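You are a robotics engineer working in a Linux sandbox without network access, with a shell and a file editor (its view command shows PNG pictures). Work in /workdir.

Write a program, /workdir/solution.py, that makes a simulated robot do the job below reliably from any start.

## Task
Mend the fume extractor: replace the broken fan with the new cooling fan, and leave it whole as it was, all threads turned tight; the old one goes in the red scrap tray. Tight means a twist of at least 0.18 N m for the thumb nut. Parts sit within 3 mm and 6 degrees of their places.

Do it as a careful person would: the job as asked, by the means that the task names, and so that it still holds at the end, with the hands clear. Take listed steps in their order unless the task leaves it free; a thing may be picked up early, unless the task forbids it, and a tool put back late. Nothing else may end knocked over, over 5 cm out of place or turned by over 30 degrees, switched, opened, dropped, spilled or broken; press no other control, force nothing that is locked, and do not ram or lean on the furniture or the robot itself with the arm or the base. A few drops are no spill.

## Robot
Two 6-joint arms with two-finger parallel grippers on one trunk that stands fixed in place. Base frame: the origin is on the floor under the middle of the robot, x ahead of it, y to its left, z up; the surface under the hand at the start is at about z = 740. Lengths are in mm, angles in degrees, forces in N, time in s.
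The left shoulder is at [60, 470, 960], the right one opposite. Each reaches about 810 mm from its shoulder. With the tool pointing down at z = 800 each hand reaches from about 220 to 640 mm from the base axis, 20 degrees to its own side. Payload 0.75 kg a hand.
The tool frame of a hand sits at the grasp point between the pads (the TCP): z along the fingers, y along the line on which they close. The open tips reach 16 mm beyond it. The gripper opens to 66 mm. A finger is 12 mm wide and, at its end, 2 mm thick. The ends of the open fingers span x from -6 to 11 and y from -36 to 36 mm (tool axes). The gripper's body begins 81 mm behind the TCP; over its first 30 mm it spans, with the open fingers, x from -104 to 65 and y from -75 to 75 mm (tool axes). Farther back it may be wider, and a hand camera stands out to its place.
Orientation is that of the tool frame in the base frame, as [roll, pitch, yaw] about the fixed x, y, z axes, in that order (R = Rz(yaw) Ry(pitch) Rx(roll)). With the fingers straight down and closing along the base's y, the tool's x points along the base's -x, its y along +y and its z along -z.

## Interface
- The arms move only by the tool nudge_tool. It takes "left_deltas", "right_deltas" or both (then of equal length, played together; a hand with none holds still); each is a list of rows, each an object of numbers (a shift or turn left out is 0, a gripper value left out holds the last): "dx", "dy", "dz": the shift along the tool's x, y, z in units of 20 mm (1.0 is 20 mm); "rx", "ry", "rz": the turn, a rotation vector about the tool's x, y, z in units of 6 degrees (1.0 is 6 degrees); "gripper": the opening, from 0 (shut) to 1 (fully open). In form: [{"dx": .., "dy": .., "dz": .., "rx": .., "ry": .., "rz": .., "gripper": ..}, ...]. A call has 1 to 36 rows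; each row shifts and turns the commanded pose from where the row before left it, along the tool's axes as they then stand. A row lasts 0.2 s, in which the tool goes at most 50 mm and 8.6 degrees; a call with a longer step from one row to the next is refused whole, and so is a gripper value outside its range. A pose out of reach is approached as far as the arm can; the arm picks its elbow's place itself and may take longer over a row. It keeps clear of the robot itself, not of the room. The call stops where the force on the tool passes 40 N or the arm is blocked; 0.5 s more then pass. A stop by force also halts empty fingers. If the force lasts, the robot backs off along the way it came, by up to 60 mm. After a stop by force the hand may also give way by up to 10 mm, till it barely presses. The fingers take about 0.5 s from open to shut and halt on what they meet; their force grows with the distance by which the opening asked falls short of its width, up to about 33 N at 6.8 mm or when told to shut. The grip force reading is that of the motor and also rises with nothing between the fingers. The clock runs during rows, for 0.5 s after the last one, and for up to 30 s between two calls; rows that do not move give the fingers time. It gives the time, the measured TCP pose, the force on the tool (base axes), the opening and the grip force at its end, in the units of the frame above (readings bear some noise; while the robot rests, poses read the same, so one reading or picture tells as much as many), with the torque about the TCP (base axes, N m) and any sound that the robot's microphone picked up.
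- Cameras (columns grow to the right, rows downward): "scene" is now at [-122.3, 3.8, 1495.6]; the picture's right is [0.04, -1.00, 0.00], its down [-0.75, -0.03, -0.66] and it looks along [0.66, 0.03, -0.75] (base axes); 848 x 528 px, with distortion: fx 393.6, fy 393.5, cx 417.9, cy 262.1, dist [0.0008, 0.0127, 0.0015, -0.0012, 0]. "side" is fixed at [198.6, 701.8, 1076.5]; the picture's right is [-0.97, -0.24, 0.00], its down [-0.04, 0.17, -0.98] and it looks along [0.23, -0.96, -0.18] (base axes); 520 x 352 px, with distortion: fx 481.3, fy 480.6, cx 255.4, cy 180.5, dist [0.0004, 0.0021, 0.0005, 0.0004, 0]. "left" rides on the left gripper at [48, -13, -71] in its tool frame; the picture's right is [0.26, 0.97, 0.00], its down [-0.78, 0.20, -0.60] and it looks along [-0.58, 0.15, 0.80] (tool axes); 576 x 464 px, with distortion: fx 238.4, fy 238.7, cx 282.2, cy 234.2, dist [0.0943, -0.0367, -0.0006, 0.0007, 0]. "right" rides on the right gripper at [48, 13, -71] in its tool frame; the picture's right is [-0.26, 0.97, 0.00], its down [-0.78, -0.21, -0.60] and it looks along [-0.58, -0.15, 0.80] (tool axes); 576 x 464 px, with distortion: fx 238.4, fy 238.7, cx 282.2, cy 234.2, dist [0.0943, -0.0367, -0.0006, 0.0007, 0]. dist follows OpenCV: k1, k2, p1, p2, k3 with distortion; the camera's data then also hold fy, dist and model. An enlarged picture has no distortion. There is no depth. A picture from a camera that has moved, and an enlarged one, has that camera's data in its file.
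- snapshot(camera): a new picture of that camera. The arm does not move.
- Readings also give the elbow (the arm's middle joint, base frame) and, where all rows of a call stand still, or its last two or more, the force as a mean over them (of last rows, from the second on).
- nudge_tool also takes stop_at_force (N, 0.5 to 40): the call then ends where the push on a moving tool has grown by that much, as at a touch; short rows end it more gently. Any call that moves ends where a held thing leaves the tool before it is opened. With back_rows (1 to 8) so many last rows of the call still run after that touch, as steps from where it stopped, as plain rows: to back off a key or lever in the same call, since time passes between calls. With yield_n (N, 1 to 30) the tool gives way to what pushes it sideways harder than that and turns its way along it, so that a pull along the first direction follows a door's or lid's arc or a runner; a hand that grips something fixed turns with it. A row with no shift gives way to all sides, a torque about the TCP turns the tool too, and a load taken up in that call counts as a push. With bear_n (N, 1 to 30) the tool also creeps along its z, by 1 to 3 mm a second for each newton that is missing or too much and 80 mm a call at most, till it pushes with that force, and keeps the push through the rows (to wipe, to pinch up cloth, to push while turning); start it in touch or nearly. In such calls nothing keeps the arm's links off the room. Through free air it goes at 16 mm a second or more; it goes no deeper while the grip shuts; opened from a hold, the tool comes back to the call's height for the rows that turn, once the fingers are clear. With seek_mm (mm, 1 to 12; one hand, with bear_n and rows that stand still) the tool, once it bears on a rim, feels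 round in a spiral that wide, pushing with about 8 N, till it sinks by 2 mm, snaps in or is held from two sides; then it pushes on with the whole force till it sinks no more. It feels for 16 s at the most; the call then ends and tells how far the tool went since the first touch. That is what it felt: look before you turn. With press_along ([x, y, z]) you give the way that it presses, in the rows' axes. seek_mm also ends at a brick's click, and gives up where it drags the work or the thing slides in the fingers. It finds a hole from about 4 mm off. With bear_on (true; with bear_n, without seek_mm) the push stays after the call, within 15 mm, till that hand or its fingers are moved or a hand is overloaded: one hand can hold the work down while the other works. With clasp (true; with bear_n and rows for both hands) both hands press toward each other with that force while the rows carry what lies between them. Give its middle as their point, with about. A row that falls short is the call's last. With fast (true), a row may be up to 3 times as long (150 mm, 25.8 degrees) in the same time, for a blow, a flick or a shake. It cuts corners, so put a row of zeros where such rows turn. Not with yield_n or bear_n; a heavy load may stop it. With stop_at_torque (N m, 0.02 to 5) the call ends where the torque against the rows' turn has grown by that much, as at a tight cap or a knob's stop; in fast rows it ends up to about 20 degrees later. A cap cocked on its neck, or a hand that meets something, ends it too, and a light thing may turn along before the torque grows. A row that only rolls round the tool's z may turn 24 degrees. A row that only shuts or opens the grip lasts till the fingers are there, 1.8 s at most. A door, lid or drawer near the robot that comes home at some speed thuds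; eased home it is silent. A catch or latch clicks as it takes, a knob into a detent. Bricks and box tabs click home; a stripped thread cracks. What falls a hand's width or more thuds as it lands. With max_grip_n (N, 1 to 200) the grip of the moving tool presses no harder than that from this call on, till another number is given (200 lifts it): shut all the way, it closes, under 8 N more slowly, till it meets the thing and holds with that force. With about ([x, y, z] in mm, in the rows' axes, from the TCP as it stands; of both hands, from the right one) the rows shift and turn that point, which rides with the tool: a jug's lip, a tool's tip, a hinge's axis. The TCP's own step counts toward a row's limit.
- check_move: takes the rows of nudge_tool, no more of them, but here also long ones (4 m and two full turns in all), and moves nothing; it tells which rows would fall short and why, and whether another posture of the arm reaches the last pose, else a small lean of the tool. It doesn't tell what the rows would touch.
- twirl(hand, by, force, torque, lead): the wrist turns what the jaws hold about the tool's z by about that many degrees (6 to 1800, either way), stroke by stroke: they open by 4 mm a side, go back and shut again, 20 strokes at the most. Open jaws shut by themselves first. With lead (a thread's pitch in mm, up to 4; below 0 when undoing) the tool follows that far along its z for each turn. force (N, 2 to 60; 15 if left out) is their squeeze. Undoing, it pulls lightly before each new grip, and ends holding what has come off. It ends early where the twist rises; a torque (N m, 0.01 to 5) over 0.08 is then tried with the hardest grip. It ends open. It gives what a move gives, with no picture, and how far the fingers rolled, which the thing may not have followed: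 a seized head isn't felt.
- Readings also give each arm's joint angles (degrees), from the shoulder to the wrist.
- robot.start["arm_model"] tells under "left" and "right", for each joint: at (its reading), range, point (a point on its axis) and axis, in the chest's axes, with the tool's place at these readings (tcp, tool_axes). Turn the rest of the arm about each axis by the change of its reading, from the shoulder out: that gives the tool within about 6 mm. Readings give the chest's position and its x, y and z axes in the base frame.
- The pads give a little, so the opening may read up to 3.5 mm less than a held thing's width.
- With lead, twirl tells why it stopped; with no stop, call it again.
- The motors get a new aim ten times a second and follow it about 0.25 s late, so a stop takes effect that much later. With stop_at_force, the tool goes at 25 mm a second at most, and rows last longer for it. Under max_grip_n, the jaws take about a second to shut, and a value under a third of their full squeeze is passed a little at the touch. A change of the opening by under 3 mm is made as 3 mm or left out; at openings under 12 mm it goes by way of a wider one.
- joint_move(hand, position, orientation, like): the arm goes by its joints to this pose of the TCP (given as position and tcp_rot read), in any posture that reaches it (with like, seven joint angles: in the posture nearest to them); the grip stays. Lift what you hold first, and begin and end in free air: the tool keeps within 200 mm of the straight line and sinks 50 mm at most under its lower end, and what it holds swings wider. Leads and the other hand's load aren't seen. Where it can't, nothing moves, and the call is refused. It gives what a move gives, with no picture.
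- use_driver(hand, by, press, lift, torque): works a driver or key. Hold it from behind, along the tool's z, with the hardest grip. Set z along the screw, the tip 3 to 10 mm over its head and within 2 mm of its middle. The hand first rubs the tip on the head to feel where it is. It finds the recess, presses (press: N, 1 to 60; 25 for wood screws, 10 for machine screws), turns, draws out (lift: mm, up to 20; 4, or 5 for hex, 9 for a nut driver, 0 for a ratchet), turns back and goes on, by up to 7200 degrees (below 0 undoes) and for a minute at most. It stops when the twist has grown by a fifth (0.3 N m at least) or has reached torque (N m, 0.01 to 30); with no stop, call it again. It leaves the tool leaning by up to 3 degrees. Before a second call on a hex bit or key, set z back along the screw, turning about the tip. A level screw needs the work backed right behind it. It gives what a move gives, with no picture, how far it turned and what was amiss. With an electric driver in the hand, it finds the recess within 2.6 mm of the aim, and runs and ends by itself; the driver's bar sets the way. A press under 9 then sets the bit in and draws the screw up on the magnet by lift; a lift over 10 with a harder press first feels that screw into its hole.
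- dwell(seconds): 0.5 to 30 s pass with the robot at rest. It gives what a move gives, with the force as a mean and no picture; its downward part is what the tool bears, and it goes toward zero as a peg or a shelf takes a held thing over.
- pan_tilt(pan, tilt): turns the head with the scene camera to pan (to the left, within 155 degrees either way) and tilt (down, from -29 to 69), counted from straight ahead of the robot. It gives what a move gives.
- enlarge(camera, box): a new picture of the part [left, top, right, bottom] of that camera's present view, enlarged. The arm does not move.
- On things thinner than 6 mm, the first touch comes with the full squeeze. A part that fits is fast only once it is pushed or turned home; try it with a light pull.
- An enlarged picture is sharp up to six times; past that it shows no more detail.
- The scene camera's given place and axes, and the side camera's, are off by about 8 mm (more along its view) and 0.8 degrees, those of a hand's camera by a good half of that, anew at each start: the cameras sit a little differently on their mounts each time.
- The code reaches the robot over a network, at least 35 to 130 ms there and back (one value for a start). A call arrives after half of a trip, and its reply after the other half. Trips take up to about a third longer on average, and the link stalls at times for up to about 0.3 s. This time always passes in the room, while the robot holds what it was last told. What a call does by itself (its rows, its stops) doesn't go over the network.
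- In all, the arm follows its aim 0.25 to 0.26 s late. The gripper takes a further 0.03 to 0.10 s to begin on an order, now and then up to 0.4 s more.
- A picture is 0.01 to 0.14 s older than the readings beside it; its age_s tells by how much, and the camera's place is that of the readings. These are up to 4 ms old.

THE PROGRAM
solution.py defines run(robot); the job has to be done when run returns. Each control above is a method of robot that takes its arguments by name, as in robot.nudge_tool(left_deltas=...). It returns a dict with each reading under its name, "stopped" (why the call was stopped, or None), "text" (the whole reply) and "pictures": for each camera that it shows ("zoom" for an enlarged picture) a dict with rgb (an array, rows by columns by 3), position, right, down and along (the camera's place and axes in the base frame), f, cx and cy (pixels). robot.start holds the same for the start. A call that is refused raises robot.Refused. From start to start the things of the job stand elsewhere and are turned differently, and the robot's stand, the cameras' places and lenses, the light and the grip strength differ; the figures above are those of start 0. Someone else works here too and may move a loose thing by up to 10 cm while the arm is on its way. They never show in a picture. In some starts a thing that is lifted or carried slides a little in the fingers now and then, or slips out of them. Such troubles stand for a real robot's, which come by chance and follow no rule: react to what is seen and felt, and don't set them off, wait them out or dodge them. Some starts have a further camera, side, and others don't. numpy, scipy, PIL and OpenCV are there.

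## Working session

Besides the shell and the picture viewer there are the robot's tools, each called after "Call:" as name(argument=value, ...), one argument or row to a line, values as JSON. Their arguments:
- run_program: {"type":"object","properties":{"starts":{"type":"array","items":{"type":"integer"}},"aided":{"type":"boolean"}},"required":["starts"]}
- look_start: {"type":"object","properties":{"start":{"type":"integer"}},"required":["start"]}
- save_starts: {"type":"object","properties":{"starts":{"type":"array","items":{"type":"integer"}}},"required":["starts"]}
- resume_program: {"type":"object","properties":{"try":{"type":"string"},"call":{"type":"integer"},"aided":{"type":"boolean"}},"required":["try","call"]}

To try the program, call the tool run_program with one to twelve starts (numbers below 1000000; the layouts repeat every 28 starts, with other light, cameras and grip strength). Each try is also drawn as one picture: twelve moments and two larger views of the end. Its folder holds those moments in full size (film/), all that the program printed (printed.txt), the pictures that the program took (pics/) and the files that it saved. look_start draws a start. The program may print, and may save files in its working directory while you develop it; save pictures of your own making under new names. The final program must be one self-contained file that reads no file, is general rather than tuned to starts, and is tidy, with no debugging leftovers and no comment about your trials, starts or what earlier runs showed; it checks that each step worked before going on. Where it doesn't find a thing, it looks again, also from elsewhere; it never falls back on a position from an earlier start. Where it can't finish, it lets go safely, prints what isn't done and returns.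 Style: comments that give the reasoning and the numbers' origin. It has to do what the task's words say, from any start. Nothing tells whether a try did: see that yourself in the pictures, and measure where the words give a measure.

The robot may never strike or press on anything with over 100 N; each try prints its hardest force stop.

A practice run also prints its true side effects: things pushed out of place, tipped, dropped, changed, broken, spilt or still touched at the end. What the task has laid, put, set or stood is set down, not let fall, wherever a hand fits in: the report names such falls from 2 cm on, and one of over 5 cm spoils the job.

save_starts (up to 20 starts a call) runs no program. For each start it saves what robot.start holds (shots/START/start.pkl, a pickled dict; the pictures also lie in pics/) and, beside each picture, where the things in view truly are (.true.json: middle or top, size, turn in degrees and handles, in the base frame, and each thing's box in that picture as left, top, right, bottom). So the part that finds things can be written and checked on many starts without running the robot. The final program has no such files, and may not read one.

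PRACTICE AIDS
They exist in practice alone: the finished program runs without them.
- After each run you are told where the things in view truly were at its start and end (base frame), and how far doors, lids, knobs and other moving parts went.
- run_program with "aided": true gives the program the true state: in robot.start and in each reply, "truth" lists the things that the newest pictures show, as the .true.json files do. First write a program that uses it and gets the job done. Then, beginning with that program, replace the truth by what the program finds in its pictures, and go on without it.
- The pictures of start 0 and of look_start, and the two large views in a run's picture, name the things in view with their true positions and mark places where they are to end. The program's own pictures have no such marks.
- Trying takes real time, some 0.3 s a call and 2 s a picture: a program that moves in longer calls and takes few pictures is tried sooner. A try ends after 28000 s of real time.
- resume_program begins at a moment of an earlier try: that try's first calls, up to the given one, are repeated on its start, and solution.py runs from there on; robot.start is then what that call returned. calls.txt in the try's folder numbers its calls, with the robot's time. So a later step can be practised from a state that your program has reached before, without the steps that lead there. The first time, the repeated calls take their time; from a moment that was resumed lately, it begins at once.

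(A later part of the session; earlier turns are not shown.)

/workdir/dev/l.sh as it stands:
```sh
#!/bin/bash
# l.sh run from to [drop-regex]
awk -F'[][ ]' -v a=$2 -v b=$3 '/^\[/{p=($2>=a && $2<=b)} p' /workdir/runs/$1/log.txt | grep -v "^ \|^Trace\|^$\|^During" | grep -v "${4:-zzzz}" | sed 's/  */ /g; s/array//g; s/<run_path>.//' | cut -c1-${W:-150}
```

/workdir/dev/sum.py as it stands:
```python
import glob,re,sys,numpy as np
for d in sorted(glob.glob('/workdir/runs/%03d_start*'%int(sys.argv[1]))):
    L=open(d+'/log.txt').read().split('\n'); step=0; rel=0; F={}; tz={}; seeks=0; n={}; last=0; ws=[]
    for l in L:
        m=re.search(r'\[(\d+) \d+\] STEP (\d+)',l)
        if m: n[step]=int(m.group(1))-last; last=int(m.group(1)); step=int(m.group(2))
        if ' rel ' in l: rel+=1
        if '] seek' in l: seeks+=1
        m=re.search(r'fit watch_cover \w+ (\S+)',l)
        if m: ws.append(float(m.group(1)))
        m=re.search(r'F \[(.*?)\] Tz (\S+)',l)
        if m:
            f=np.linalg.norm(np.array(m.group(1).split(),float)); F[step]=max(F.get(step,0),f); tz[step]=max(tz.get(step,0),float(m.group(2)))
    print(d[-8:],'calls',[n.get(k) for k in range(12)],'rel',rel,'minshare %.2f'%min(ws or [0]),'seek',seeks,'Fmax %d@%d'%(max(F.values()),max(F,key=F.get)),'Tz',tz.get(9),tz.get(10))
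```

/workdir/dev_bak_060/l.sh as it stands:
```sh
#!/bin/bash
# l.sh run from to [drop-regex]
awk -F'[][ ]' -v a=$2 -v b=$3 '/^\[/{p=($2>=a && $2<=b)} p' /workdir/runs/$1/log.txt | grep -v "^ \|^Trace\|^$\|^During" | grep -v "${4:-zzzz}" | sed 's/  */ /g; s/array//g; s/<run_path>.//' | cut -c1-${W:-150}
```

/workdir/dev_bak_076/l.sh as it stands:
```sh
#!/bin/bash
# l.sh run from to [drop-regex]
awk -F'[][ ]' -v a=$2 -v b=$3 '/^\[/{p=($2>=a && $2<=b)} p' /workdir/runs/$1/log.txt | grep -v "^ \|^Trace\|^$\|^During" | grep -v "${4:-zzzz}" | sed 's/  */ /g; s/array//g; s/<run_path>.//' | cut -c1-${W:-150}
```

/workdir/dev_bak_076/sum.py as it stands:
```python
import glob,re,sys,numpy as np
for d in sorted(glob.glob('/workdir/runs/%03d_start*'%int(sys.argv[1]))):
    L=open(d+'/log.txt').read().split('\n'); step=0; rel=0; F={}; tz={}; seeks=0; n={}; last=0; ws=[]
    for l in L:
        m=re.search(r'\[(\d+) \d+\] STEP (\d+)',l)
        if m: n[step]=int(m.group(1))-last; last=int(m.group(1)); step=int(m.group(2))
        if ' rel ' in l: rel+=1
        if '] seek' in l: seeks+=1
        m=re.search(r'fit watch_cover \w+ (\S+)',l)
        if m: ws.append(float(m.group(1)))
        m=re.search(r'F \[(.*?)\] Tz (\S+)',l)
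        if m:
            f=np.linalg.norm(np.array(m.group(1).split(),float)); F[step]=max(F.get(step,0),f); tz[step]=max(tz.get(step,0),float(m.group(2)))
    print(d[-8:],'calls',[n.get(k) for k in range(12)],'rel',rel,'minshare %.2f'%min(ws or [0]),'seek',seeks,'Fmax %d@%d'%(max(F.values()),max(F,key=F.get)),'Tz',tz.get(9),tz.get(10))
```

Call:
run_program(
  starts=[350,357,378,385,334,335,336,337,338,339,340,341],
  aided=true,
)

```text
start 350: the program ran to its end; ended at 922 s after 559 calls; force stops 0; side effects: none; picture: runs/079_start350/film.png
truly, at the start (base frame, mm): fume extractor base middle [481.0, 97.0, 797.0], turned 5.0 degrees; cooling fan middle [524.0, -121.0, 756.0], turned 145.0 degrees; fan shroud middle [481.0, 97.0, 800.0], turned 5.0 degrees; carbon filter middle [481.0, 97.0, 818.0], turned 5.0 degrees; intake grille middle [481.0, 97.0, 830.0], turned 5.0 degrees; thumb nut middle [416.0, 91.0, 842.0], turned 5.0 degrees; thumb nut middle [546.0, 102.0, 842.0], turned 5.0 degrees; red scrap tray top [673.0, -178.0, 752.0], turned 165.0 degrees; grey parts board middle [555.0, 74.0, 744.0], turned -45.0 degrees; red scrap tray middle [673.0, -178.0, 763.0], turned 165.0 degrees; fume extractor leaflet middle [746.0, 265.0, 873.0], turned -45.0 degrees; orange cloth middle [373.0, 552.0, 766.0], its own corners [[263.0, 501.0, 741.0], [380.0, 582.0, 741.0], [528.0, 597.0, 741.0], [304.0, 541.0, 800.0]], 19% lying open
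truly, at the end (base frame, mm): fume extractor base middle [485.0, 101.0, 797.0], turned 6.0 degrees; cooling fan middle [511.0, 104.0, 798.0], turned 96.0 degrees; fan shroud middle [485.0, 101.0, 800.0], turned 6.0 degrees; carbon filter middle [485.0, 101.0, 818.0], turned 6.0 degrees; intake grille middle [486.0, 101.0, 830.0], turned 7.0 degrees; thumb nut middle [421.0, 94.0, 842.0], turned 76.0 degrees; thumb nut middle [550.0, 108.0, 842.0], turned 139.0 degrees; broken fan middle [674.0, -180.0, 762.0], turned 106.0 degrees; red scrap tray top [673.0, -182.0, 752.0], turned 166.0 degrees; orange cloth middle [373.0, 552.0, 766.0], its own corners [[263.0, 501.0, 741.0], [380.0, 582.0, 741.0], [528.0, 597.0, 741.0], [304.0, 541.0, 800.0]], 19% lying open
Looking from elsewhere, since the right hand's camera does not show its fingers well.
all done 559

start 357: the program ran to its end; ended at 982 s after 617 calls; force stops 1, the hardest at 40 N; side effects: none; picture: runs/079_start357/film.png
truly, at the start (base frame, mm): fume extractor base middle [496.0, 93.0, 797.0], turned -18.0 degrees; cooling fan middle [452.0, -41.0, 757.0], turned -26.0 degrees; fan shroud middle [496.0, 93.0, 800.0], turned -18.0 degrees; carbon filter middle [496.0, 93.0, 818.0], turned -18.0 degrees; intake grille middle [496.0, 93.0, 830.0], turned -18.0 degrees; thumb nut middle [434.0, 113.0, 842.0], turned -18.0 degrees; thumb nut middle [558.0, 74.0, 842.0], turned -18.0 degrees; red scrap tray top [608.0, -130.0, 752.0], turned 83.0 degrees; grey parts board middle [484.0, 145.0, 744.0], turned -45.0 degrees; red scrap tray middle [608.0, -130.0, 763.0], turned 83.0 degrees
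truly, at the end (base frame, mm): fume extractor base middle [503.0, 99.0, 797.0], turned -15.0 degrees; cooling fan middle [527.0, 92.0, 798.0], turned -105.0 degrees; fan shroud middle [503.0, 99.0, 800.0], turned -15.0 degrees; carbon filter middle [503.0, 99.0, 818.0], turned -15.0 degrees; intake grille middle [503.0, 99.0, 830.0], turned -15.0 degrees; thumb nut middle [440.0, 116.0, 842.0], turned -64.0 degrees; thumb nut middle [565.0, 82.0, 842.0], turned 154.0 degrees; broken fan middle [602.0, -129.0, 762.0], turned -144.0 degrees; red scrap tray top [604.0, -129.0, 752.0], turned 82.0 degrees; orange cloth middle [302.0, 623.0, 766.0], its own corners [[192.0, 572.0, 741.0], [309.0, 653.0, 741.0], [457.0, 668.0, 741.0], [233.0, 612.0, 800.0]], 19% lying open; grey parts board middle [484.0, 145.0, 744.0], turned -45.0 degrees; fume extractor leaflet middle [691.0, 313.0, 873.0], turned -44.0 degrees
(588) Try 1 failed, since the left hand was stopped: stopped in row 9 (left hand): the force on the tool passed its limit at 40 N (the readings are from after the stop); the commanded pose is now the measured one.
all done 617

start 378: the program ran to its end; ended at 1030 s after 623 calls; force stops 0; side effects: none; picture: runs/079_start378/film.png
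truly, at the start (base frame, mm): fume extractor base middle [481.0, 97.0, 797.0], turned 5.0 degrees; cooling fan middle [524.0, -121.0, 756.0], turned 145.0 degrees; fan shroud middle [481.0, 97.0, 800.0], turned 5.0 degrees; carbon filter middle [481.0, 97.0, 818.0], turned 5.0 degrees; intake grille middle [481.0, 97.0, 830.0], turned 5.0 degrees; thumb nut middle [416.0, 91.0, 842.0], turned 5.0 degrees; thumb nut middle [546.0, 102.0, 842.0], turned 5.0 degrees; red scrap tray top [673.0, -178.0, 752.0], turned 165.0 degrees; grey parts board middle [555.0, 74.0, 744.0], turned -45.0 degrees; red scrap tray middle [673.0, -178.0, 763.0], turned 165.0 degrees; fume extractor leaflet middle [746.0, 265.0, 873.0], turned -45.0 degrees; orange cloth middle [373.0, 552.0, 766.0], its own corners [[263.0, 501.0, 741.0], [380.0, 582.0, 741.0], [528.0, 597.0, 741.0], [304.0, 541.0, 800.0]], 19% lying open
truly, at the end (base frame, mm): fume extractor base middle [482.0, 102.0, 797.0], turned 7.0 degrees; cooling fan middle [507.0, 105.0, 798.0], turned 97.0 degrees; fan shroud middle [482.0, 101.0, 800.0], turned 7.0 degrees; carbon filter middle [481.0, 103.0, 818.0], turned 7.0 degrees; intake grille middle [481.0, 102.0, 830.0], turned 7.0 degrees; thumb nut middle [417.0, 95.0, 842.0], turned -152.0 degrees; thumb nut middle [546.0, 110.0, 842.0], turned 119.0 degrees; broken fan middle [677.0, -179.0, 762.0], turned 15.0 degrees; red scrap tray top [673.0, -180.0, 752.0], turned 165.0 degrees; orange cloth middle [373.0, 552.0, 766.0], its own corners [[263.0, 501.0, 741.0], [380.0, 582.0, 741.0], [528.0, 597.0, 741.0], [304.0, 541.0, 800.0]], 19% lying open
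(185) Try 1 failed, since the broken fan is not where it was.
all done 623

start 385: the program ran to its end; ended at 1012 s after 614 calls; force stops 0; side effects: none; picture: runs/079_start385/film.png
truly, at the start (base frame, mm): fume extractor base middle [496.0, 93.0, 797.0], turned -18.0 degrees; cooling fan middle [452.0, -41.0, 757.0], turned -26.0 degrees; fan shroud middle [496.0, 93.0, 800.0], turned -18.0 degrees; carbon filter middle [496.0, 93.0, 818.0], turned -18.0 degrees; intake grille middle [496.0, 93.0, 830.0], turned -18.0 degrees; thumb nut middle [434.0, 113.0, 842.0], turned -18.0 degrees; thumb nut middle [558.0, 74.0, 842.0], turned -18.0 degrees; red scrap tray top [608.0, -130.0, 752.0], turned 83.0 degrees; grey parts board middle [484.0, 145.0, 744.0], turned -45.0 degrees; fume extractor leaflet middle [691.0, 313.0, 873.0], turned -44.0 degrees
truly, at the end (base frame, mm): fume extractor base middle [501.0, 100.0, 797.0], turned -15.0 degrees; cooling fan middle [526.0, 94.0, 798.0], turned 75.0 degrees; fan shroud middle [502.0, 100.0, 800.0], turned -15.0 degrees; carbon filter middle [502.0, 100.0, 818.0], turned -15.0 degrees; intake grille middle [502.0, 100.0, 830.0], turned -15.0 degrees; thumb nut middle [438.0, 117.0, 842.0], turned -41.0 degrees; thumb nut middle [564.0, 84.0, 842.0], turned -21.0 degrees; broken fan middle [612.0, -128.0, 762.0], turned 143.0 degrees; red scrap tray top [608.0, -130.0, 752.0], turned 83.0 degrees; orange cloth middle [302.0, 623.0, 766.0], its own corners [[192.0, 572.0, 741.0], [309.0, 653.0, 741.0], [457.0, 668.0, 741.0], [233.0, 612.0, 800.0]], 19% lying open; grey parts board middle [484.0, 145.0, 744.0], turned -45.0 degrees; fume extractor leaflet middle [691.0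, 313.0, 873.0], turned -44.0 degrees
all done 614

start 334: the program ran to its end; ended at 904 s after 543 calls; force stops 0; side effects: none; picture: runs/079_start334/film.png
truly, at the start (base frame, mm): fume extractor base middle [388.0, 55.0, 797.0], turned -89.0 degrees; cooling fan middle [532.0, -107.0, 758.0], turned -169.0 degrees; fan shroud middle [388.0, 55.0, 800.0], turned -89.0 degrees; carbon filter middle [388.0, 56.0, 818.0], turned -89.0 degrees; intake grille middle [388.0, 56.0, 830.0], turned -89.0 degrees; thumb nut middle [387.0, 120.0, 842.0], turned -89.0 degrees; thumb nut middle [388.0, -9.0, 842.0], turned -89.0 degrees; red scrap tray top [502.0, -325.0, 752.0], turned -89.0 degrees; grey parts board middle [436.0, -81.0, 744.0], turned -89.0 degrees; red scrap tray middle [502.0, -325.0, 763.0], turned -89.0 degrees; fume extractor leaflet middle [716.0, -56.0, 873.0], turned -89.0 degrees
truly, at the end (base frame, mm): fume extractor base middle [383.0, 53.0, 797.0], turned -89.0 degrees; cooling fan middle [383.0, 28.0, 798.0], turned -88.0 degrees; fan shroud middle [383.0, 53.0, 800.0], turned -88.0 degrees; carbon filter middle [383.0, 53.0, 818.0], turned -88.0 degrees; intake grille middle [383.0, 53.0, 830.0], turned -88.0 degrees; thumb nut middle [381.0, 118.0, 842.0], turned 69.0 degrees; thumb nut middle [384.0, -12.0, 842.0], turned -100.0 degrees; broken fan middle [506.0, -324.0, 762.0], turned -164.0 degrees; red scrap tray top [502.0, -325.0, 752.0], turned -89.0 degrees; red scrap tray middle [502.0, -325.0, 763.0], turned -89.0 degrees; orange cloth middle [654.0, 377.0, 766.0], its own corners [[540.0, 419.0, 741.0], [680.0, 393.0, 741.0], [796.0, 299.0, 741.0], [598.0, 418.0, 800.0]], 19%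 lying open; grey parts board middle [436.0, -81.0, 744.0], turned -89.0 degrees
(184) Try 1 failed, since the new fan is not where it was.
all done 543

start 335: the program ran to its end; ended at 883 s after 549 calls; force stops 0; side effects: none; picture: runs/079_start335/film.png
truly, at the start (base frame, mm): fume extractor base middle [454.0, -79.0, 797.0], turned -58.0 degrees; cooling fan middle [298.0, -116.0, 758.0], turned 84.0 degrees; fan shroud middle [454.0, -79.0, 800.0], turned -58.0 degrees; carbon filter middle [454.0, -79.0, 818.0], turned -58.0 degrees; intake grille middle [454.0, -79.0, 830.0], turned -58.0 degrees; thumb nut middle [419.0, -24.0, 842.0], turned -58.0 degrees; thumb nut middle [489.0, -134.0, 842.0], turned -58.0 degrees; red scrap tray top [410.0, -310.0, 752.0], turned -77.0 degrees; grey parts board middle [447.0, -52.0, 744.0], turned -91.0 degrees; red scrap tray middle [410.0, -310.0, 763.0], turned -77.0 degrees; fume extractor leaflet middle [718.0, 4.0, 873.0], turned -90.0 degrees
truly, at the end (base frame, mm): fume extractor base middle [460.0, -80.0, 797.0], turned -57.0 degrees; cooling fan middle [474.0, -101.0, 798.0], turned 123.0 degrees; fan shroud middle [461.0, -80.0, 800.0], turned -57.0 degrees; carbon filter middle [461.0, -80.0, 818.0], turned -57.0 degrees; intake grille middle [460.0, -80.0, 830.0], turned -57.0 degrees; thumb nut middle [424.0, -26.0, 842.0], turned -16.0 degrees; thumb nut middle [495.0, -135.0, 842.0], turned 115.0 degrees; broken fan middle [411.0, -309.0, 762.0], turned -151.0 degrees; red scrap tray top [410.0, -310.0, 752.0], turned -77.0 degrees; red scrap tray middle [410.0, -310.0, 763.0], turned -77.0 degrees; orange cloth middle [654.0, 427.0, 766.0], its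 own corners [[540.0, 469.0, 741.0], [680.0, 443.0, 741.0], [796.0, 349.0, 741.0], [598.0, 468.0, 800.0]], 19% lying open
all done 549

start 336: the program ran to its end; ended at 910 s after 553 calls; force stops 0; side effects: none; picture: runs/079_start336/film.png
truly, at the start (base frame, mm): fume extractor base middle [479.0, 78.0, 797.0], turned -127.0 degrees; cooling fan middle [346.0, -87.0, 758.0], turned 75.0 degrees; fan shroud middle [479.0, 78.0, 800.0], turned -127.0 degrees; carbon filter middle [479.0, 78.0, 818.0], turned -127.0 degrees; intake grille middle [479.0, 78.0, 830.0], turned -127.0 degrees; thumb nut middle [519.0, 129.0, 842.0], turned -127.0 degrees; thumb nut middle [440.0, 26.0, 842.0], turned -127.0 degrees; red scrap tray top [501.0, -282.0, 752.0], turned -91.0 degrees; red scrap tray middle [501.0, -282.0, 763.0], turned -91.0 degrees; grey parts board middle [445.0, -36.0, 744.0], turned -91.0 degrees; blue tape gun middle [549.0, 834.0, 769.0], turned 10.0 degrees; fume extractor leaflet middle [715.0, -40.0, 873.0], turned -90.0 degrees
truly, at the end (base frame, mm): fume extractor base middle [484.0, 80.0, 797.0], turned -128.0 degrees; cooling fan middle [469.0, 59.0, 798.0], turned 52.0 degrees; fan shroud middle [485.0, 79.0, 800.0], turned -128.0 degrees; carbon filter middle [485.0, 79.0, 818.0], turned -128.0 degrees; intake grille middle [485.0, 79.0, 830.0], turned -128.0 degrees; thumb nut middle [524.0, 131.0, 842.0], turned 10.0 degrees; thumb nut middle [445.0, 28.0, 842.0], turned 2.0 degrees; broken fan middle [502.0, -282.0, 762.0], turned 29.0 degrees; red scrap tray top [502.0, -282.0, 752.0], turned -91.0 degrees; red scrap tray middle [502.0, -282.0, 763.0], turned -91.0 degrees; orange cloth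 middle [654.0, 427.0, 766.0], its own corners [[540.0, 469.0, 741.0], [680.0, 443.0, 741.0], [796.0, 349.0, 741.0], [598.0, 468.0, 800.0]], 19% lying open
all done 553

start 337: the program ran to its end; ended at 854 s after 535 calls; force stops 0; side effects: none; picture: runs/079_start337/film.png
truly, at the start (base frame, mm): fume extractor base middle [461.0, -62.0, 797.0], turned -101.0 degrees; cooling fan middle [300.0, -72.0, 758.0], turned 40.0 degrees; fan shroud middle [461.0, -62.0, 800.0], turned -101.0 degrees; carbon filter middle [461.0, -62.0, 818.0], turned -101.0 degrees; intake grille middle [461.0, -62.0, 830.0], turned -101.0 degrees; thumb nut middle [473.0, 2.0, 842.0], turned -101.0 degrees; thumb nut middle [449.0, -126.0, 842.0], turned -101.0 degrees; red scrap tray top [503.0, -264.0, 752.0], turned -89.0 degrees; grey parts board middle [437.0, -20.0, 744.0], turned -89.0 degrees; red scrap tray middle [503.0, -264.0, 763.0], turned -89.0 degrees; fume extractor leaflet middle [713.0, -31.0, 873.0], turned -89.0 degrees
truly, at the end (base frame, mm): fume extractor base middle [457.0, -57.0, 797.0], turned -98.0 degrees; cooling fan middle [454.0, -82.0, 798.0], turned 82.0 degrees; fan shroud middle [458.0, -56.0, 800.0], turned -98.0 degrees; carbon filter middle [458.0, -56.0, 818.0], turned -98.0 degrees; intake grille middle [458.0, -56.0, 830.0], turned -98.0 degrees; thumb nut middle [466.0, 7.0, 842.0], turned 80.0 degrees; thumb nut middle [448.0, -121.0, 842.0], turned 172.0 degrees; broken fan middle [503.0, -263.0, 762.0], turned -148.0 degrees; red scrap tray top [503.0, -263.0, 752.0], turned -89.0 degrees; red scrap tray middle [503.0, -263.0, 763.0], turned -89.0 degrees; orange cloth middle [654.0, 427.0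, 766.0], its own corners [[540.0, 469.0, 741.0], [680.0, 443.0, 741.0], [796.0, 349.0, 741.0], [598.0, 468.0, 800.0]], 19% lying open
all done 535

start 338: the program ran to its end; ended at 908 s after 560 calls; force stops 0; side effects: none; picture: runs/079_start338/film.png
truly, at the start (base frame, mm): fume extractor base middle [468.0, 71.0, 797.0], turned -50.0 degrees; cooling fan middle [301.0, -93.0, 758.0], turned 117.0 degrees; fan shroud middle [468.0, 71.0, 800.0], turned -50.0 degrees; carbon filter middle [468.0, 71.0, 818.0], turned -50.0 degrees; intake grille middle [468.0, 71.0, 830.0], turned -50.0 degrees; thumb nut middle [427.0, 122.0, 842.0], turned -50.0 degrees; thumb nut middle [510.0, 21.0, 842.0], turned -50.0 degrees; red scrap tray top [414.0, -332.0, 752.0], turned 90.0 degrees; red scrap tray middle [414.0, -332.0, 763.0], turned 90.0 degrees; grey parts board middle [446.0, -57.0, 744.0], turned -90.0 degrees; fume extractor leaflet middle [715.0, -90.0, 873.0], turned -90.0 degrees
truly, at the end (base frame, mm): fume extractor base middle [469.0, 75.0, 797.0], turned -51.0 degrees; cooling fan middle [485.0, 55.0, 798.0], turned 129.0 degrees; fan shroud middle [469.0, 75.0, 800.0], turned -51.0 degrees; carbon filter middle [469.0, 75.0, 818.0], turned -51.0 degrees; intake grille middle [469.0, 75.0, 830.0], turned -51.0 degrees; thumb nut middle [428.0, 125.0, 842.0], turned 143.0 degrees; thumb nut middle [510.0, 24.0, 842.0], turned 139.0 degrees; broken fan middle [415.0, -331.0, 762.0], turned -165.0 degrees; red scrap tray top [414.0, -332.0, 752.0], turned 90.0 degrees; red scrap tray middle [414.0, -332.0, 763.0], turned 90.0 degrees; orange cloth middle [654.0, 377.0, 766.0], its own corners [[540.0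, 419.0, 741.0], [680.0, 393.0, 741.0], [796.0, 299.0, 741.0], [598.0, 418.0, 800.0]], 19% lying open
all done 560

start 339: the program ran to its end; ended at 900 s after 557 calls; force stops 0; side effects: none; picture: runs/079_start339/film.png
truly, at the start (base frame, mm): fume extractor base middle [461.0, 110.0, 797.0], turned -74.0 degrees; cooling fan middle [512.0, -101.0, 758.0], turned -176.0 degrees; fan shroud middle [461.0, 110.0, 800.0], turned -74.0 degrees; carbon filter middle [461.0, 110.0, 818.0], turned -74.0 degrees; intake grille middle [461.0, 110.0, 830.0], turned -74.0 degrees; thumb nut middle [443.0, 173.0, 842.0], turned -74.0 degrees; thumb nut middle [480.0, 48.0, 842.0], turned -74.0 degrees; red scrap tray top [324.0, -257.0, 752.0], turned 77.0 degrees; grey parts board middle [429.0, -4.0, 744.0], turned -92.0 degrees; red scrap tray middle [324.0, -257.0, 763.0], turned 77.0 degrees; fume extractor leaflet middle [710.0, -31.0, 873.0], turned -92.0 degrees
truly, at the end (base frame, mm): fume extractor base middle [463.0, 113.0, 797.0], turned -74.0 degrees; cooling fan middle [470.0, 89.0, 798.0], turned 106.0 degrees; fan shroud middle [464.0, 112.0, 800.0], turned -74.0 degrees; carbon filter middle [464.0, 113.0, 818.0], turned -74.0 degrees; intake grille middle [464.0, 113.0, 830.0], turned -74.0 degrees; thumb nut middle [445.0, 176.0, 842.0], turned -23.0 degrees; thumb nut middle [481.0, 51.0, 842.0], turned -8.0 degrees; broken fan middle [325.0, -258.0, 762.0], turned -147.0 degrees; red scrap tray top [323.0, -257.0, 752.0], turned 77.0 degrees; red scrap tray middle [323.0, -257.0, 763.0], turned 77.0 degrees; orange cloth middle [654.0, 427.0, 766.0], its own corners [[540.0, 469.0, 741.0], [680.0, 443.0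, 741.0], [796.0, 349.0, 741.0], [598.0, 468.0, 800.0]], 19% lying open
(135) Try 1 failed, since the left hand was stopped: stopped in row 4 (left hand): the held thing left the tool; the commanded pose is now the measured one.
The thumb nut has slipped out of the hand.
all done 557

start 340: the program ran to its end; ended at 926 s after 568 calls; force stops 0; side effects: none; picture: runs/079_start340/film.png
truly, at the start (base frame, mm): fume extractor base middle [387.0, -53.0, 797.0], turned -92.0 degrees; cooling fan middle [288.0, -14.0, 758.0], turned 161.0 degrees; fan shroud middle [387.0, -53.0, 800.0], turned -92.0 degrees; carbon filter middle [387.0, -53.0, 818.0], turned -92.0 degrees; intake grille middle [387.0, -53.0, 830.0], turned -92.0 degrees; thumb nut middle [389.0, 12.0, 842.0], turned -92.0 degrees; thumb nut middle [385.0, -118.0, 842.0], turned -92.0 degrees; red scrap tray top [352.0, -286.0, 752.0], turned -13.0 degrees; grey parts board middle [391.0, -81.0, 744.0], turned -88.0 degrees; red scrap tray middle [352.0, -286.0, 763.0], turned -13.0 degrees; fume extractor leaflet middle [665.0, -40.0, 873.0], turned -90.0 degrees
truly, at the end (base frame, mm): fume extractor base middle [381.0, -49.0, 797.0], turned -88.0 degrees; cooling fan middle [382.0, -74.0, 798.0], turned -178.0 degrees; fan shroud middle [382.0, -48.0, 800.0], turned -88.0 degrees; carbon filter middle [382.0, -48.0, 818.0], turned -88.0 degrees; intake grille middle [381.0, -49.0, 830.0], turned -88.0 degrees; thumb nut middle [378.0, 16.0, 842.0], turned 78.0 degrees; thumb nut middle [384.0, -114.0, 842.0], turned -62.0 degrees; broken fan middle [354.0, -284.0, 762.0], turned -148.0 degrees; red scrap tray top [352.0, -285.0, 752.0], turned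 -13.0 degrees; red scrap tray middle [352.0, -285.0, 763.0], turned -13.0 degrees; orange cloth middle [604.0, 427.0, 766.0], its own corners [[490.0, 469.0, 741.0], [630.0, 443.0, 741.0], [746.0, 349.0, 741.0], [548.0, 468.0, 800.0]], 19% lying open; grey parts board middle [391.0, -81.0, 744.0], turned -88.0 degrees
Looking from elsewhere, since the left hand's camera does not show its fingers well.
(197) Try 1 failed, since the new fan is not where it was.
all done 568

start 341: the program ran to its end; ended at 888 s after 525 calls; force stops 0; side effects: none; picture: runs/079_start341/film.png
truly, at the start (base frame, mm): fume extractor base middle [474.0, -85.0, 797.0], turned -117.0 degrees; cooling fan middle [368.0, -236.0, 758.0], turned -82.0 degrees; fan shroud middle [474.0, -85.0, 800.0], turned -117.0 degrees; carbon filter middle [474.0, -85.0, 818.0], turned -117.0 degrees; intake grille middle [474.0, -85.0, 830.0], turned -117.0 degrees; thumb nut middle [504.0, -27.0, 842.0], turned -117.0 degrees; thumb nut middle [444.0, -142.0, 842.0], turned -117.0 degrees; red scrap tray top [503.0, -292.0, 752.0], turned -90.0 degrees; red scrap tray middle [503.0, -292.0, 763.0], turned -90.0 degrees; grey parts board middle [444.0, -47.0, 744.0], turned -90.0 degrees
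truly, at the end (base frame, mm): fume extractor base middle [475.0, -85.0, 797.0], turned -116.0 degrees; cooling fan middle [465.0, -108.0, 798.0], turned -26.0 degrees; fan shroud middle [475.0, -86.0, 800.0], turned -116.0 degrees; carbon filter middle [475.0, -85.0, 818.0], turned -116.0 degrees; intake grille middle [475.0, -85.0, 830.0], turned -116.0 degrees; thumb nut middle [504.0, -27.0, 842.0], turned 94.0 degrees; thumb nut middle [447.0, -144.0, 842.0], turned -95.0 degrees; broken fan middle [509.0, -292.0, 762.0], turned -166.0 degrees; red scrap tray top [503.0, -292.0, 752.0], turned -90.0 degrees; red scrap tray middle [503.0, -292.0, 763.0], turned -90.0 degrees; orange cloth middle [654.0, 427.0, 766.0], its own corners [[540.0, 469.0, 741.0], [680.0, 443.0, 741.0], [796.0, 349.0, 741.0], [598.0, 468.0, 800.0]], 19% lying open
all done 525
```

```bash
cd /workdir/dev; python3 sum.py 79; W=200 ./l.sh 079_start357 570 600 "err left\|fit survey\|fit search\|err right"; echo; W=200 ./l.sh 079_start378 160 200 "err left\|fit survey\|fit search\|err right"
```

```text
start334 calls [22, 13, 54, 49, 20, 4, 19, 39, 32, 136, 129, 20] rel 3 minshare 0.80 seek 1 Fmax 20@9 Tz 0.38 0.36
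start335 calls [22, 13, 52, 49, 23, 4, 18, 34, 38, 134, 136, 20] rel 6 minshare 0.62 seek 0 Fmax 13@9 Tz 0.35 0.38
start336 calls [22, 15, 49, 43, 20, 4, 19, 43, 39, 135, 137, 21] rel 5 minshare 0.78 seek 0 Fmax 15@11 Tz 0.35 0.34
start337 calls [22, 15, 50, 45, 22, 4, 18, 31, 41, 130, 131, 20] rel 6 minshare 0.70 seek 1 Fmax 18@1 Tz 0.37 0.33
start338 calls [22, 13, 47, 64, 26, 4, 18, 32, 34, 145, 129, 20] rel 3 minshare 0.67 seek 0 Fmax 14@1 Tz 0.41 0.37
start339 calls [22, 14, 56, 57, 20, 4, 18, 29, 45, 129, 136, 21] rel 6 minshare 0.69 seek 1 Fmax 15@11 Tz 0.33 0.39
start340 calls [24, 16, 57, 48, 25, 4, 18, 46, 31, 125, 141, 27] rel 3 minshare 0.76 seek 0 Fmax 15@11 Tz 0.29 0.34
start341 calls [22, 14, 50, 42, 22, 4, 18, 34, 39, 128, 127, 19] rel 6 minshare 0.73 seek 0 Fmax 13@11 Tz 0.33 0.37
start350 calls [24, 13, 48, 43, 20, 4, 42, 60, 32, 128, 120, 19] rel 3 minshare 0.76 seek 0 Fmax 18@1 Tz 0.31 0.4
start357 calls [22, 15, 52, 50, 20, 4, 38, 52, 44, 145, 134, 35] rel 7 minshare 0.68 seek 0 Fmax 18@3 Tz 0.4 0.41
start378 calls [22, 13, 51, 53, 20, 4, 67, 57, 38, 126, 146, 20] rel 5 minshare 0.68 seek 0 Fmax 16@1 Tz 0.43 0.35
start385 calls [22, 17, 51, 48, 21, 4, 38, 63, 43, 132, 150, 19] rel 7 minshare 0.67 seek 1 Fmax 17@11 Tz 0.39 0.32
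[570 917] l 2 [486.2 183.2 854.9] F [ 0. -0.8 -0.1] Tz 0.16 gap 23.0 grip 33 q6 0.2 
[571 918] l 2 [486. 183.1 854.9] F [ 1.9 -2.6 -0.9] Tz 0.34 gap 23.0 grip 31 q6 -7.7 
[572 919] l 2 [485.9 183.2 854.9] F [ 5.3 -4.5 0.4] Tz 0.41 gap 23.0 grip 32 q6 -9.6 
[573 922] l 9 [38] [485.4 183.9 855.3] F [-1.3 -0.4 0.2] Tz -0.02 gap 38.2 
[574 922] fit look extractor 0.89 255 [ 0. -0.7 -0. 0.1 -0.1 0.4]
[574 922] T base[419,184,797]/-5/0 fan[394,186,798]/-5/0 fan[445,182,798]/-95/0 shroud[420,184,800]/-5/0 filter[420,184,818]/-5/0 nut[355,190,842]/-54/0 nut[484,178,842]/164/0
[574 922] fit measure thumb nut 0.88 58 [ 0.6 -0.6 -1.4 0.1 0.3 -0.2]
[574 922] LIFT 1.3 [ 0.5 -0.1]
[575 924] l 5 [487. 182.7 887.9] F [ 0. -0.2 -4.2] Tz 0.04 gap 38.2 
[576 925] DONE extractor[425 192 748 175] scrap[ 609 -122 748 81] cover[425 192 788 175] new[451 190 788 -5] broken[ 608 -123 751 36] sound[400 194 788 175] thumb[490 186 835 175] thumb[361 198 835 17
[576 925] CK 11@576
[576 925] STEP 11 slide the extractor back
[576 925] survey extractor
[577 931] l 29 [302.4 415. 975.7] F [ 3.6 -2. 0.7] Tz -0.01 gap 38.2 
[579 932] slide
[579 932] grasp left extractor
[580 935] l 8 [66] [378.4 196.9 906.8] F [-4.4 4.4 0. ] Tz -0.05 gap 65.9 
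[581 935] fit look extractor 0.93 585 [0.9 3.4 1.3 0.5 0.6 0.7]
[582 937] l 6 [374.2 196.7 871.5] F [ 0.9 -0.3 3.2] Tz -0.05 gap 65.9 
[583 938] l 2 [375. 195.3 873.5] F [-4.5 3.6 0.5] Tz 0.02 gap 65.9 
[584 938] fit look extractor 0.89 543 [-0.2 -0. 0.1 0.1 0.1 0. ]
[585 940] l 5 [373.4 197.6 857.6] F [ 0.2 -0.6 2.7] Tz 0.04 gap 65.9 
[586 940] fit look extractor 0.88 546 [-0.4 -0.3 -0.3 -0.1 0.1 0.1]
[587 943] l 10 [370.9 179.9 846.1] F [ 0. 3. -2.2] Tz 0.09 gap 65.9 ['stopped in row 9 (left hand): the force on the tool passed its limit at 40 N (the readings are from after the stop)']
[588 944] Traceback (most recent call last):
Trouble: the left hand was stopped: stopped in row 9 (left hand): the force on the tool passed its limit at 40 N (the readings are from after the stop); the commanded pose is now the measured one
[588 944] stand_back
[589 947] l 11 [299.4 414.4 977.8] F [ 4.3 -1.5 1.1] Tz -0.01 gap 65.9 
[590 948] survey
[591 948] retrieve
[591 948] survey extractor
[592 948] slide
[592 948] grasp left extractor
[593 952] l 9 [66] [378.6 191.2 905. ] F [-5.6 3.9 -1.5] Tz 0.0 gap 65.9 
[594 952] fit look extractor 0.92 540 [ 2.7 0.5 0.4 -0. -0.1 0.7]
[594 952] T fan[445,181,798]/-95/0 filter[420,183,818]/-5/0 nut[355,189,842]/-54/0
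[595 954] l 6 [373.9 196. 871.1] F [ 1.3 -0.5 2.1] Tz 0.01 gap 65.9 
[596 955] l 2 [375.4 195.1 872.6] F [-2.1 2.6 0.5] Tz -0.02 gap 65.9 
[597 955] fit look extractor 0.88 540 [-0.3 -0.5 -0.3 -0. 0. -0. ]
[598 956] l 2 [377.2 193.5 872.6] F [-3.6 3. 0.2] Tz 0.01 gap 65.9 
[599 956] fit look extractor 0.88 542 [ 0. -0.2 -0.2 -0. -0. 0.1]
[600 959] l 5 [374.5 195.9 857.2] F [ 0.3 -0.8 3.6] Tz -0.01 gap 65.9 

[160 343] l 16 [291.5 412.2 977.2] F [ 3.7 -1.4 1. ] Tz -0.02 gap 66.0 
[163 345] DONE extractor[443 179 748 14] scrap[ 691 -164 748 165] cover[419 320 748 45] new[ 542 -105 745 55] broken[468 186 788 14] sound[418 173 788 14] thumb[517 306 748 -15] thumb[434 79 748 15]
[163 345] CK 6@163
[163 345] STEP 6 put the broken fan in the scrap tray
[163 345] choose broken fan None
[163 345] choose broken fan ('left', 'lean -23', [([467.6, 185.6, 788. , 13.9]), ([518.3, 23.9, 748. , 105.3])])
[163 345] grasp left broken fan
[164 350] l 15 [62] [461.4 179.9 899.7] F [-9. 6. -1.1] Tz -0.01 gap 61.9 
[165 351] l 4 [459.9 180.7 864.8] F [-0.3 -0.4 2.4] Tz -0.04 gap 61.9 
[166 351] fit look extractor 0.92 384 [ 0.2 0.5 -1. -0.1 -0.1 -0.1]
[166 351] T fan[403,160,798]/14/0 broken[452,173,798]/14/0
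[167 353] l 6 [460.7 180.5 828. ] F [0.5 0.3 2.5] Tz -0.03 gap 61.9 
[168 353] fit look extractor 0.90 344 [-0.1 -0.1 -0.2 -0. 0.2 0. ]
[168 353] fit measure broken fan 0.84 135 [-0. 0.1 0.2 0.2 0. -0.1]
[169 355] l 5 [459.5 181.4 804.4] F [0.5 0.3 1.4] Tz -0.03 gap 61.9 
[170 356] l 2 [41] [459.3 180.2 804.4] F [ 3.1 -1.6 0.3] Tz 0.02 gap 48.7 grip 33 
[170 356] lift left
[171 358] l 6 [460. 179.8 823.1] F [ 1.8 -1.9 -4.6] Tz 0.02 gap 48.7 grip 33 
[172 358] fit find_load broken fan 0.83 130 [-0.4 0.1 -0.1 -0.3 0. 0.1]
[172 358] load [-2.9 -0.1 19.7] tilt 23
[172 358] T fan[403,161,798]/15/0 broken[452,173,817]/14/1
[172 358] set_down left
[173 363] l 19 [508.3 18.5 892.4] F [-8.4 7.9 -0.7] Tz -0.03 gap 48.7 grip 33 
[174 365] l 9 [503.8 20.9 780.6] F [-1.7 2.1 1.6] Tz -0.03 gap 48.7 grip 33 
[175 365] fit find_load broken fan 0.88 135 [-0.3 0. -1.7 0.2 0.3 -0.2]
[175 365] load [-3.3 -0.1 21.3] tilt 23
[175 365] T broken[505,14,778]/106/1
[176 367] l 3 [503.3 19.5 767.8] F [-0.3 1.2 2.2] Tz -0.01 gap 48.7 grip 33 
[177 368] l 5 [505.2 16.8 760.4] F [-7.7 7.5 2.9] Tz -0.03 gap 48.7 grip 33 
[177 368] release left broken fan
[178 370] l 2 [62] [505.4 16.8 759.9] F [ 6.1 -5.9 -1.4] Tz 0.01 gap 61.9 
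[179 371] l 5 [505.6 16.9 789.5] F [ 0.7 -1.8 -3.1] Tz 0.03 gap 61.9 
[180 371] fit look broken fan 0.97 155 [-0.6 -0.3 -1.5 -0. 0. 0.1]
[180 371] T broken[508,10,758]/106/0
[180 371] choose broken fan ('right', 'lean 36', [([518.6, 21.7, 748. , 105.2]), ([ 690.6, -164.5, 752. , 105.1])])
[180 371] grasp right broken fan
[181 378] l 31 [292.4 413.7 978.2] F [ 5.2 -1.9 -0.3] Tz -0.03 gap 61.9 
[183 383] r 18 [62] [505.6 1.7 896.8] F [-6. -7.9 -0.1] Tz 0.1 gap 61.9 
[184 385] r 6 [505.8 2.5 824.5] F [ 0.6 -0.1 2.5] Tz -0.08 gap 61.9 
[185 385] fit look broken fan 0.00 0 [0. 0. 0. 0. 0. 0.]
[185 385] Traceback (most recent call last):
Trouble: the broken fan is not where it was
[185 385] stand_back
[186 390] r 22 [ 293.3 -435.6 980. ] F [ 4.9 1.7 -0.2] Tz 0.01 gap 61.9 
[187 391] survey
[188 391] retrieve
[188 391] choose broken fan None
[188 391] choose broken fan ('left', 'lean 16', [([500.6, 83.5, 748. , 102.5])])
[188 391] choose broken fan ('left', 'lean 23', [([500.6, 83.5, 748. , 102.5]), ([504. , 38. , 748. , 75.3])])
[188 391] grasp left broken fan
[189 399] l 17 [62] [492.4 72.9 901.2] F [-5.1 7.8 -0.2] Tz -0.05 gap 61.9 
[190 401] l 6 [493.4 72.8 825.6] F [-0.9 0.3 1.8] Tz 0.07 gap 61.9 
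[191 401] fit look broken fan 0.97 183 [-3.5 0.6 1.3 -0.2 0.1 -0.1]
[191 401] T broken[487,68,758]/103/0
[192 402] l 5 [494.5 67. 795.6] F [-5.3 6.5 2. ] Tz 0.1 gap 61.9 
[193 402] fit look broken fan 0.96 174 [ 0.3 -0. -0.4 -0.1 0. -0. ]
[194 404] l 2 [493.6 67. 795.1] F [-0.8 0.8 0.1] Tz -0.09 gap 61.9 
[195 404] fit look broken fan 0.95 175 [ 0. -0.2 0.1 -0. -0. 0.1]
[196 405] l 2 [492.5 68.6 794.8] F [-0.6 1.2 -0.1] Tz -0.04 gap 61.9 
[197 405] fit look broken fan 0.95 179 [ 0.1 0.3 -0. 0. -0. 0. ]
[198 406] l 5 [492.7 68.9 769.3] F [-1.9 1.9 2.4] Tz 0.09 gap 61.9 
[199 407] l 2 [493.4 67.2 773.6] F [ 6.7 -8.5 -3.4] Tz 0.11 gap 61.9 
[200 409] l 2 [41] [493. 67.3 773.8] F [-1.7 2.1 0.1] Tz -0.09 gap 49.0 grip 27 
[200 409] lift left
```

```bash
cd /workdir/runs; for r in 051 06[0-9] 07[0-9]; do for d in ${r}_start*; do [ -f $d/log.txt ] || continue; if ! grep -q SABOTAGE $d/log.txt; then awk -v d=$d '/STEP/{s=$4} /^\[.*passed its limit/{print d, "step",s, $0}' $d/log.txt | sed 's/  */ /g' | cut -c1-190; fi; done; done; cd ../dev; W=200 ./l.sh 079_start357 600 606 "fit survey\|fit search\|err right"; ls ../runs/079_start357/pics | tail -40 | grep png | tr '\n' ' '
```

```text
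077_start329 step 9 [377 721] l 5 [324.1 253. 781.9] F [-2.3 2.3 3.5] Tz 0.07 gap 37.4 ['stopped in row 5 (left hand): the force on the tool passed its limit at 44 N (the readings are from a
078_start329 step 9 [377 720] l 5 [324. 253.6 779.8] F [-1.1 2.4 6. ] Tz 0.03 gap 37.3 ['stopped in row 5 (left hand): the force on the tool passed its limit at 44 N (the readings are from a
079_start357 step 11 [587 943] l 10 [370.9 179.9 846.1] F [ 0. 3. -2.2] Tz 0.09 gap 65.9 ['stopped in row 9 (left hand): the force on the tool passed its limit at 40 N (the readings are from
[600 959] l 5 [374.5 195.9 857.2] F [ 0.3 -0.8 3.6] Tz -0.01 gap 65.9 
[601 959] fit look extractor 0.89 552 [ 0. -0.3 -0.2 -0.1 0. 0. ]
[601 959] err left [-0.7 0.5 -1. 2. -2.2 3.1] [-5.6 11.8 0.8]
[602 962] l 10 [374. 195.3 807.3] F [ 1.1 -0.9 2.5] Tz -0.02 gap 65.9 
[603 963] l 2 [49] [373.8 194.7 806.8] F [ 1.5 -3.1 0.2] Tz 0.06 gap 57.2 grip 27 
[604 969] l 25 [459.7 117.3 809.4] F [-11.5 11.2 -5.4] Tz 0.46 gap 57.2 grip 26 q6 23.0 
[604 969] release left extractor
[605 970] l 2 [66] [460.1 117.4 809.2] F [ 4.9 -4.5 0.2] Tz 0.01 gap 65.9 
[606 973] l 11 [461. 116.9 876.7] F [ 0. 0. -4.4] Tz 0.01 gap 65.9 
568_left.png 597_left.png 619_left.png 624_zoom.png 626_left.png 629_left.png 631_left.png 637_zoom.png 638_zoom.png 640_left.png 643_left.png 645_left.png 647_left.png 653_left.png 656_zoom.png 658_zoom.png 659_zoom.png 660_zoom.png 661_zoom.png 662_zoom.png 
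```

```bash
cd /workdir/runs/079_start357; python3 - <<'E'
import cv2,numpy as np
a=[cv2.imread('pics/%s_left.png'%n)[80:380,120:460] for n in (629,631,647)]
a=[cv2.resize(x,None,fx=1.8,fy=1.8,interpolation=cv2.INTER_CUBIC) for x in a]
cv2.imwrite('/tmp/a.png',np.hstack(a))
E
```

```text
(no output)
```

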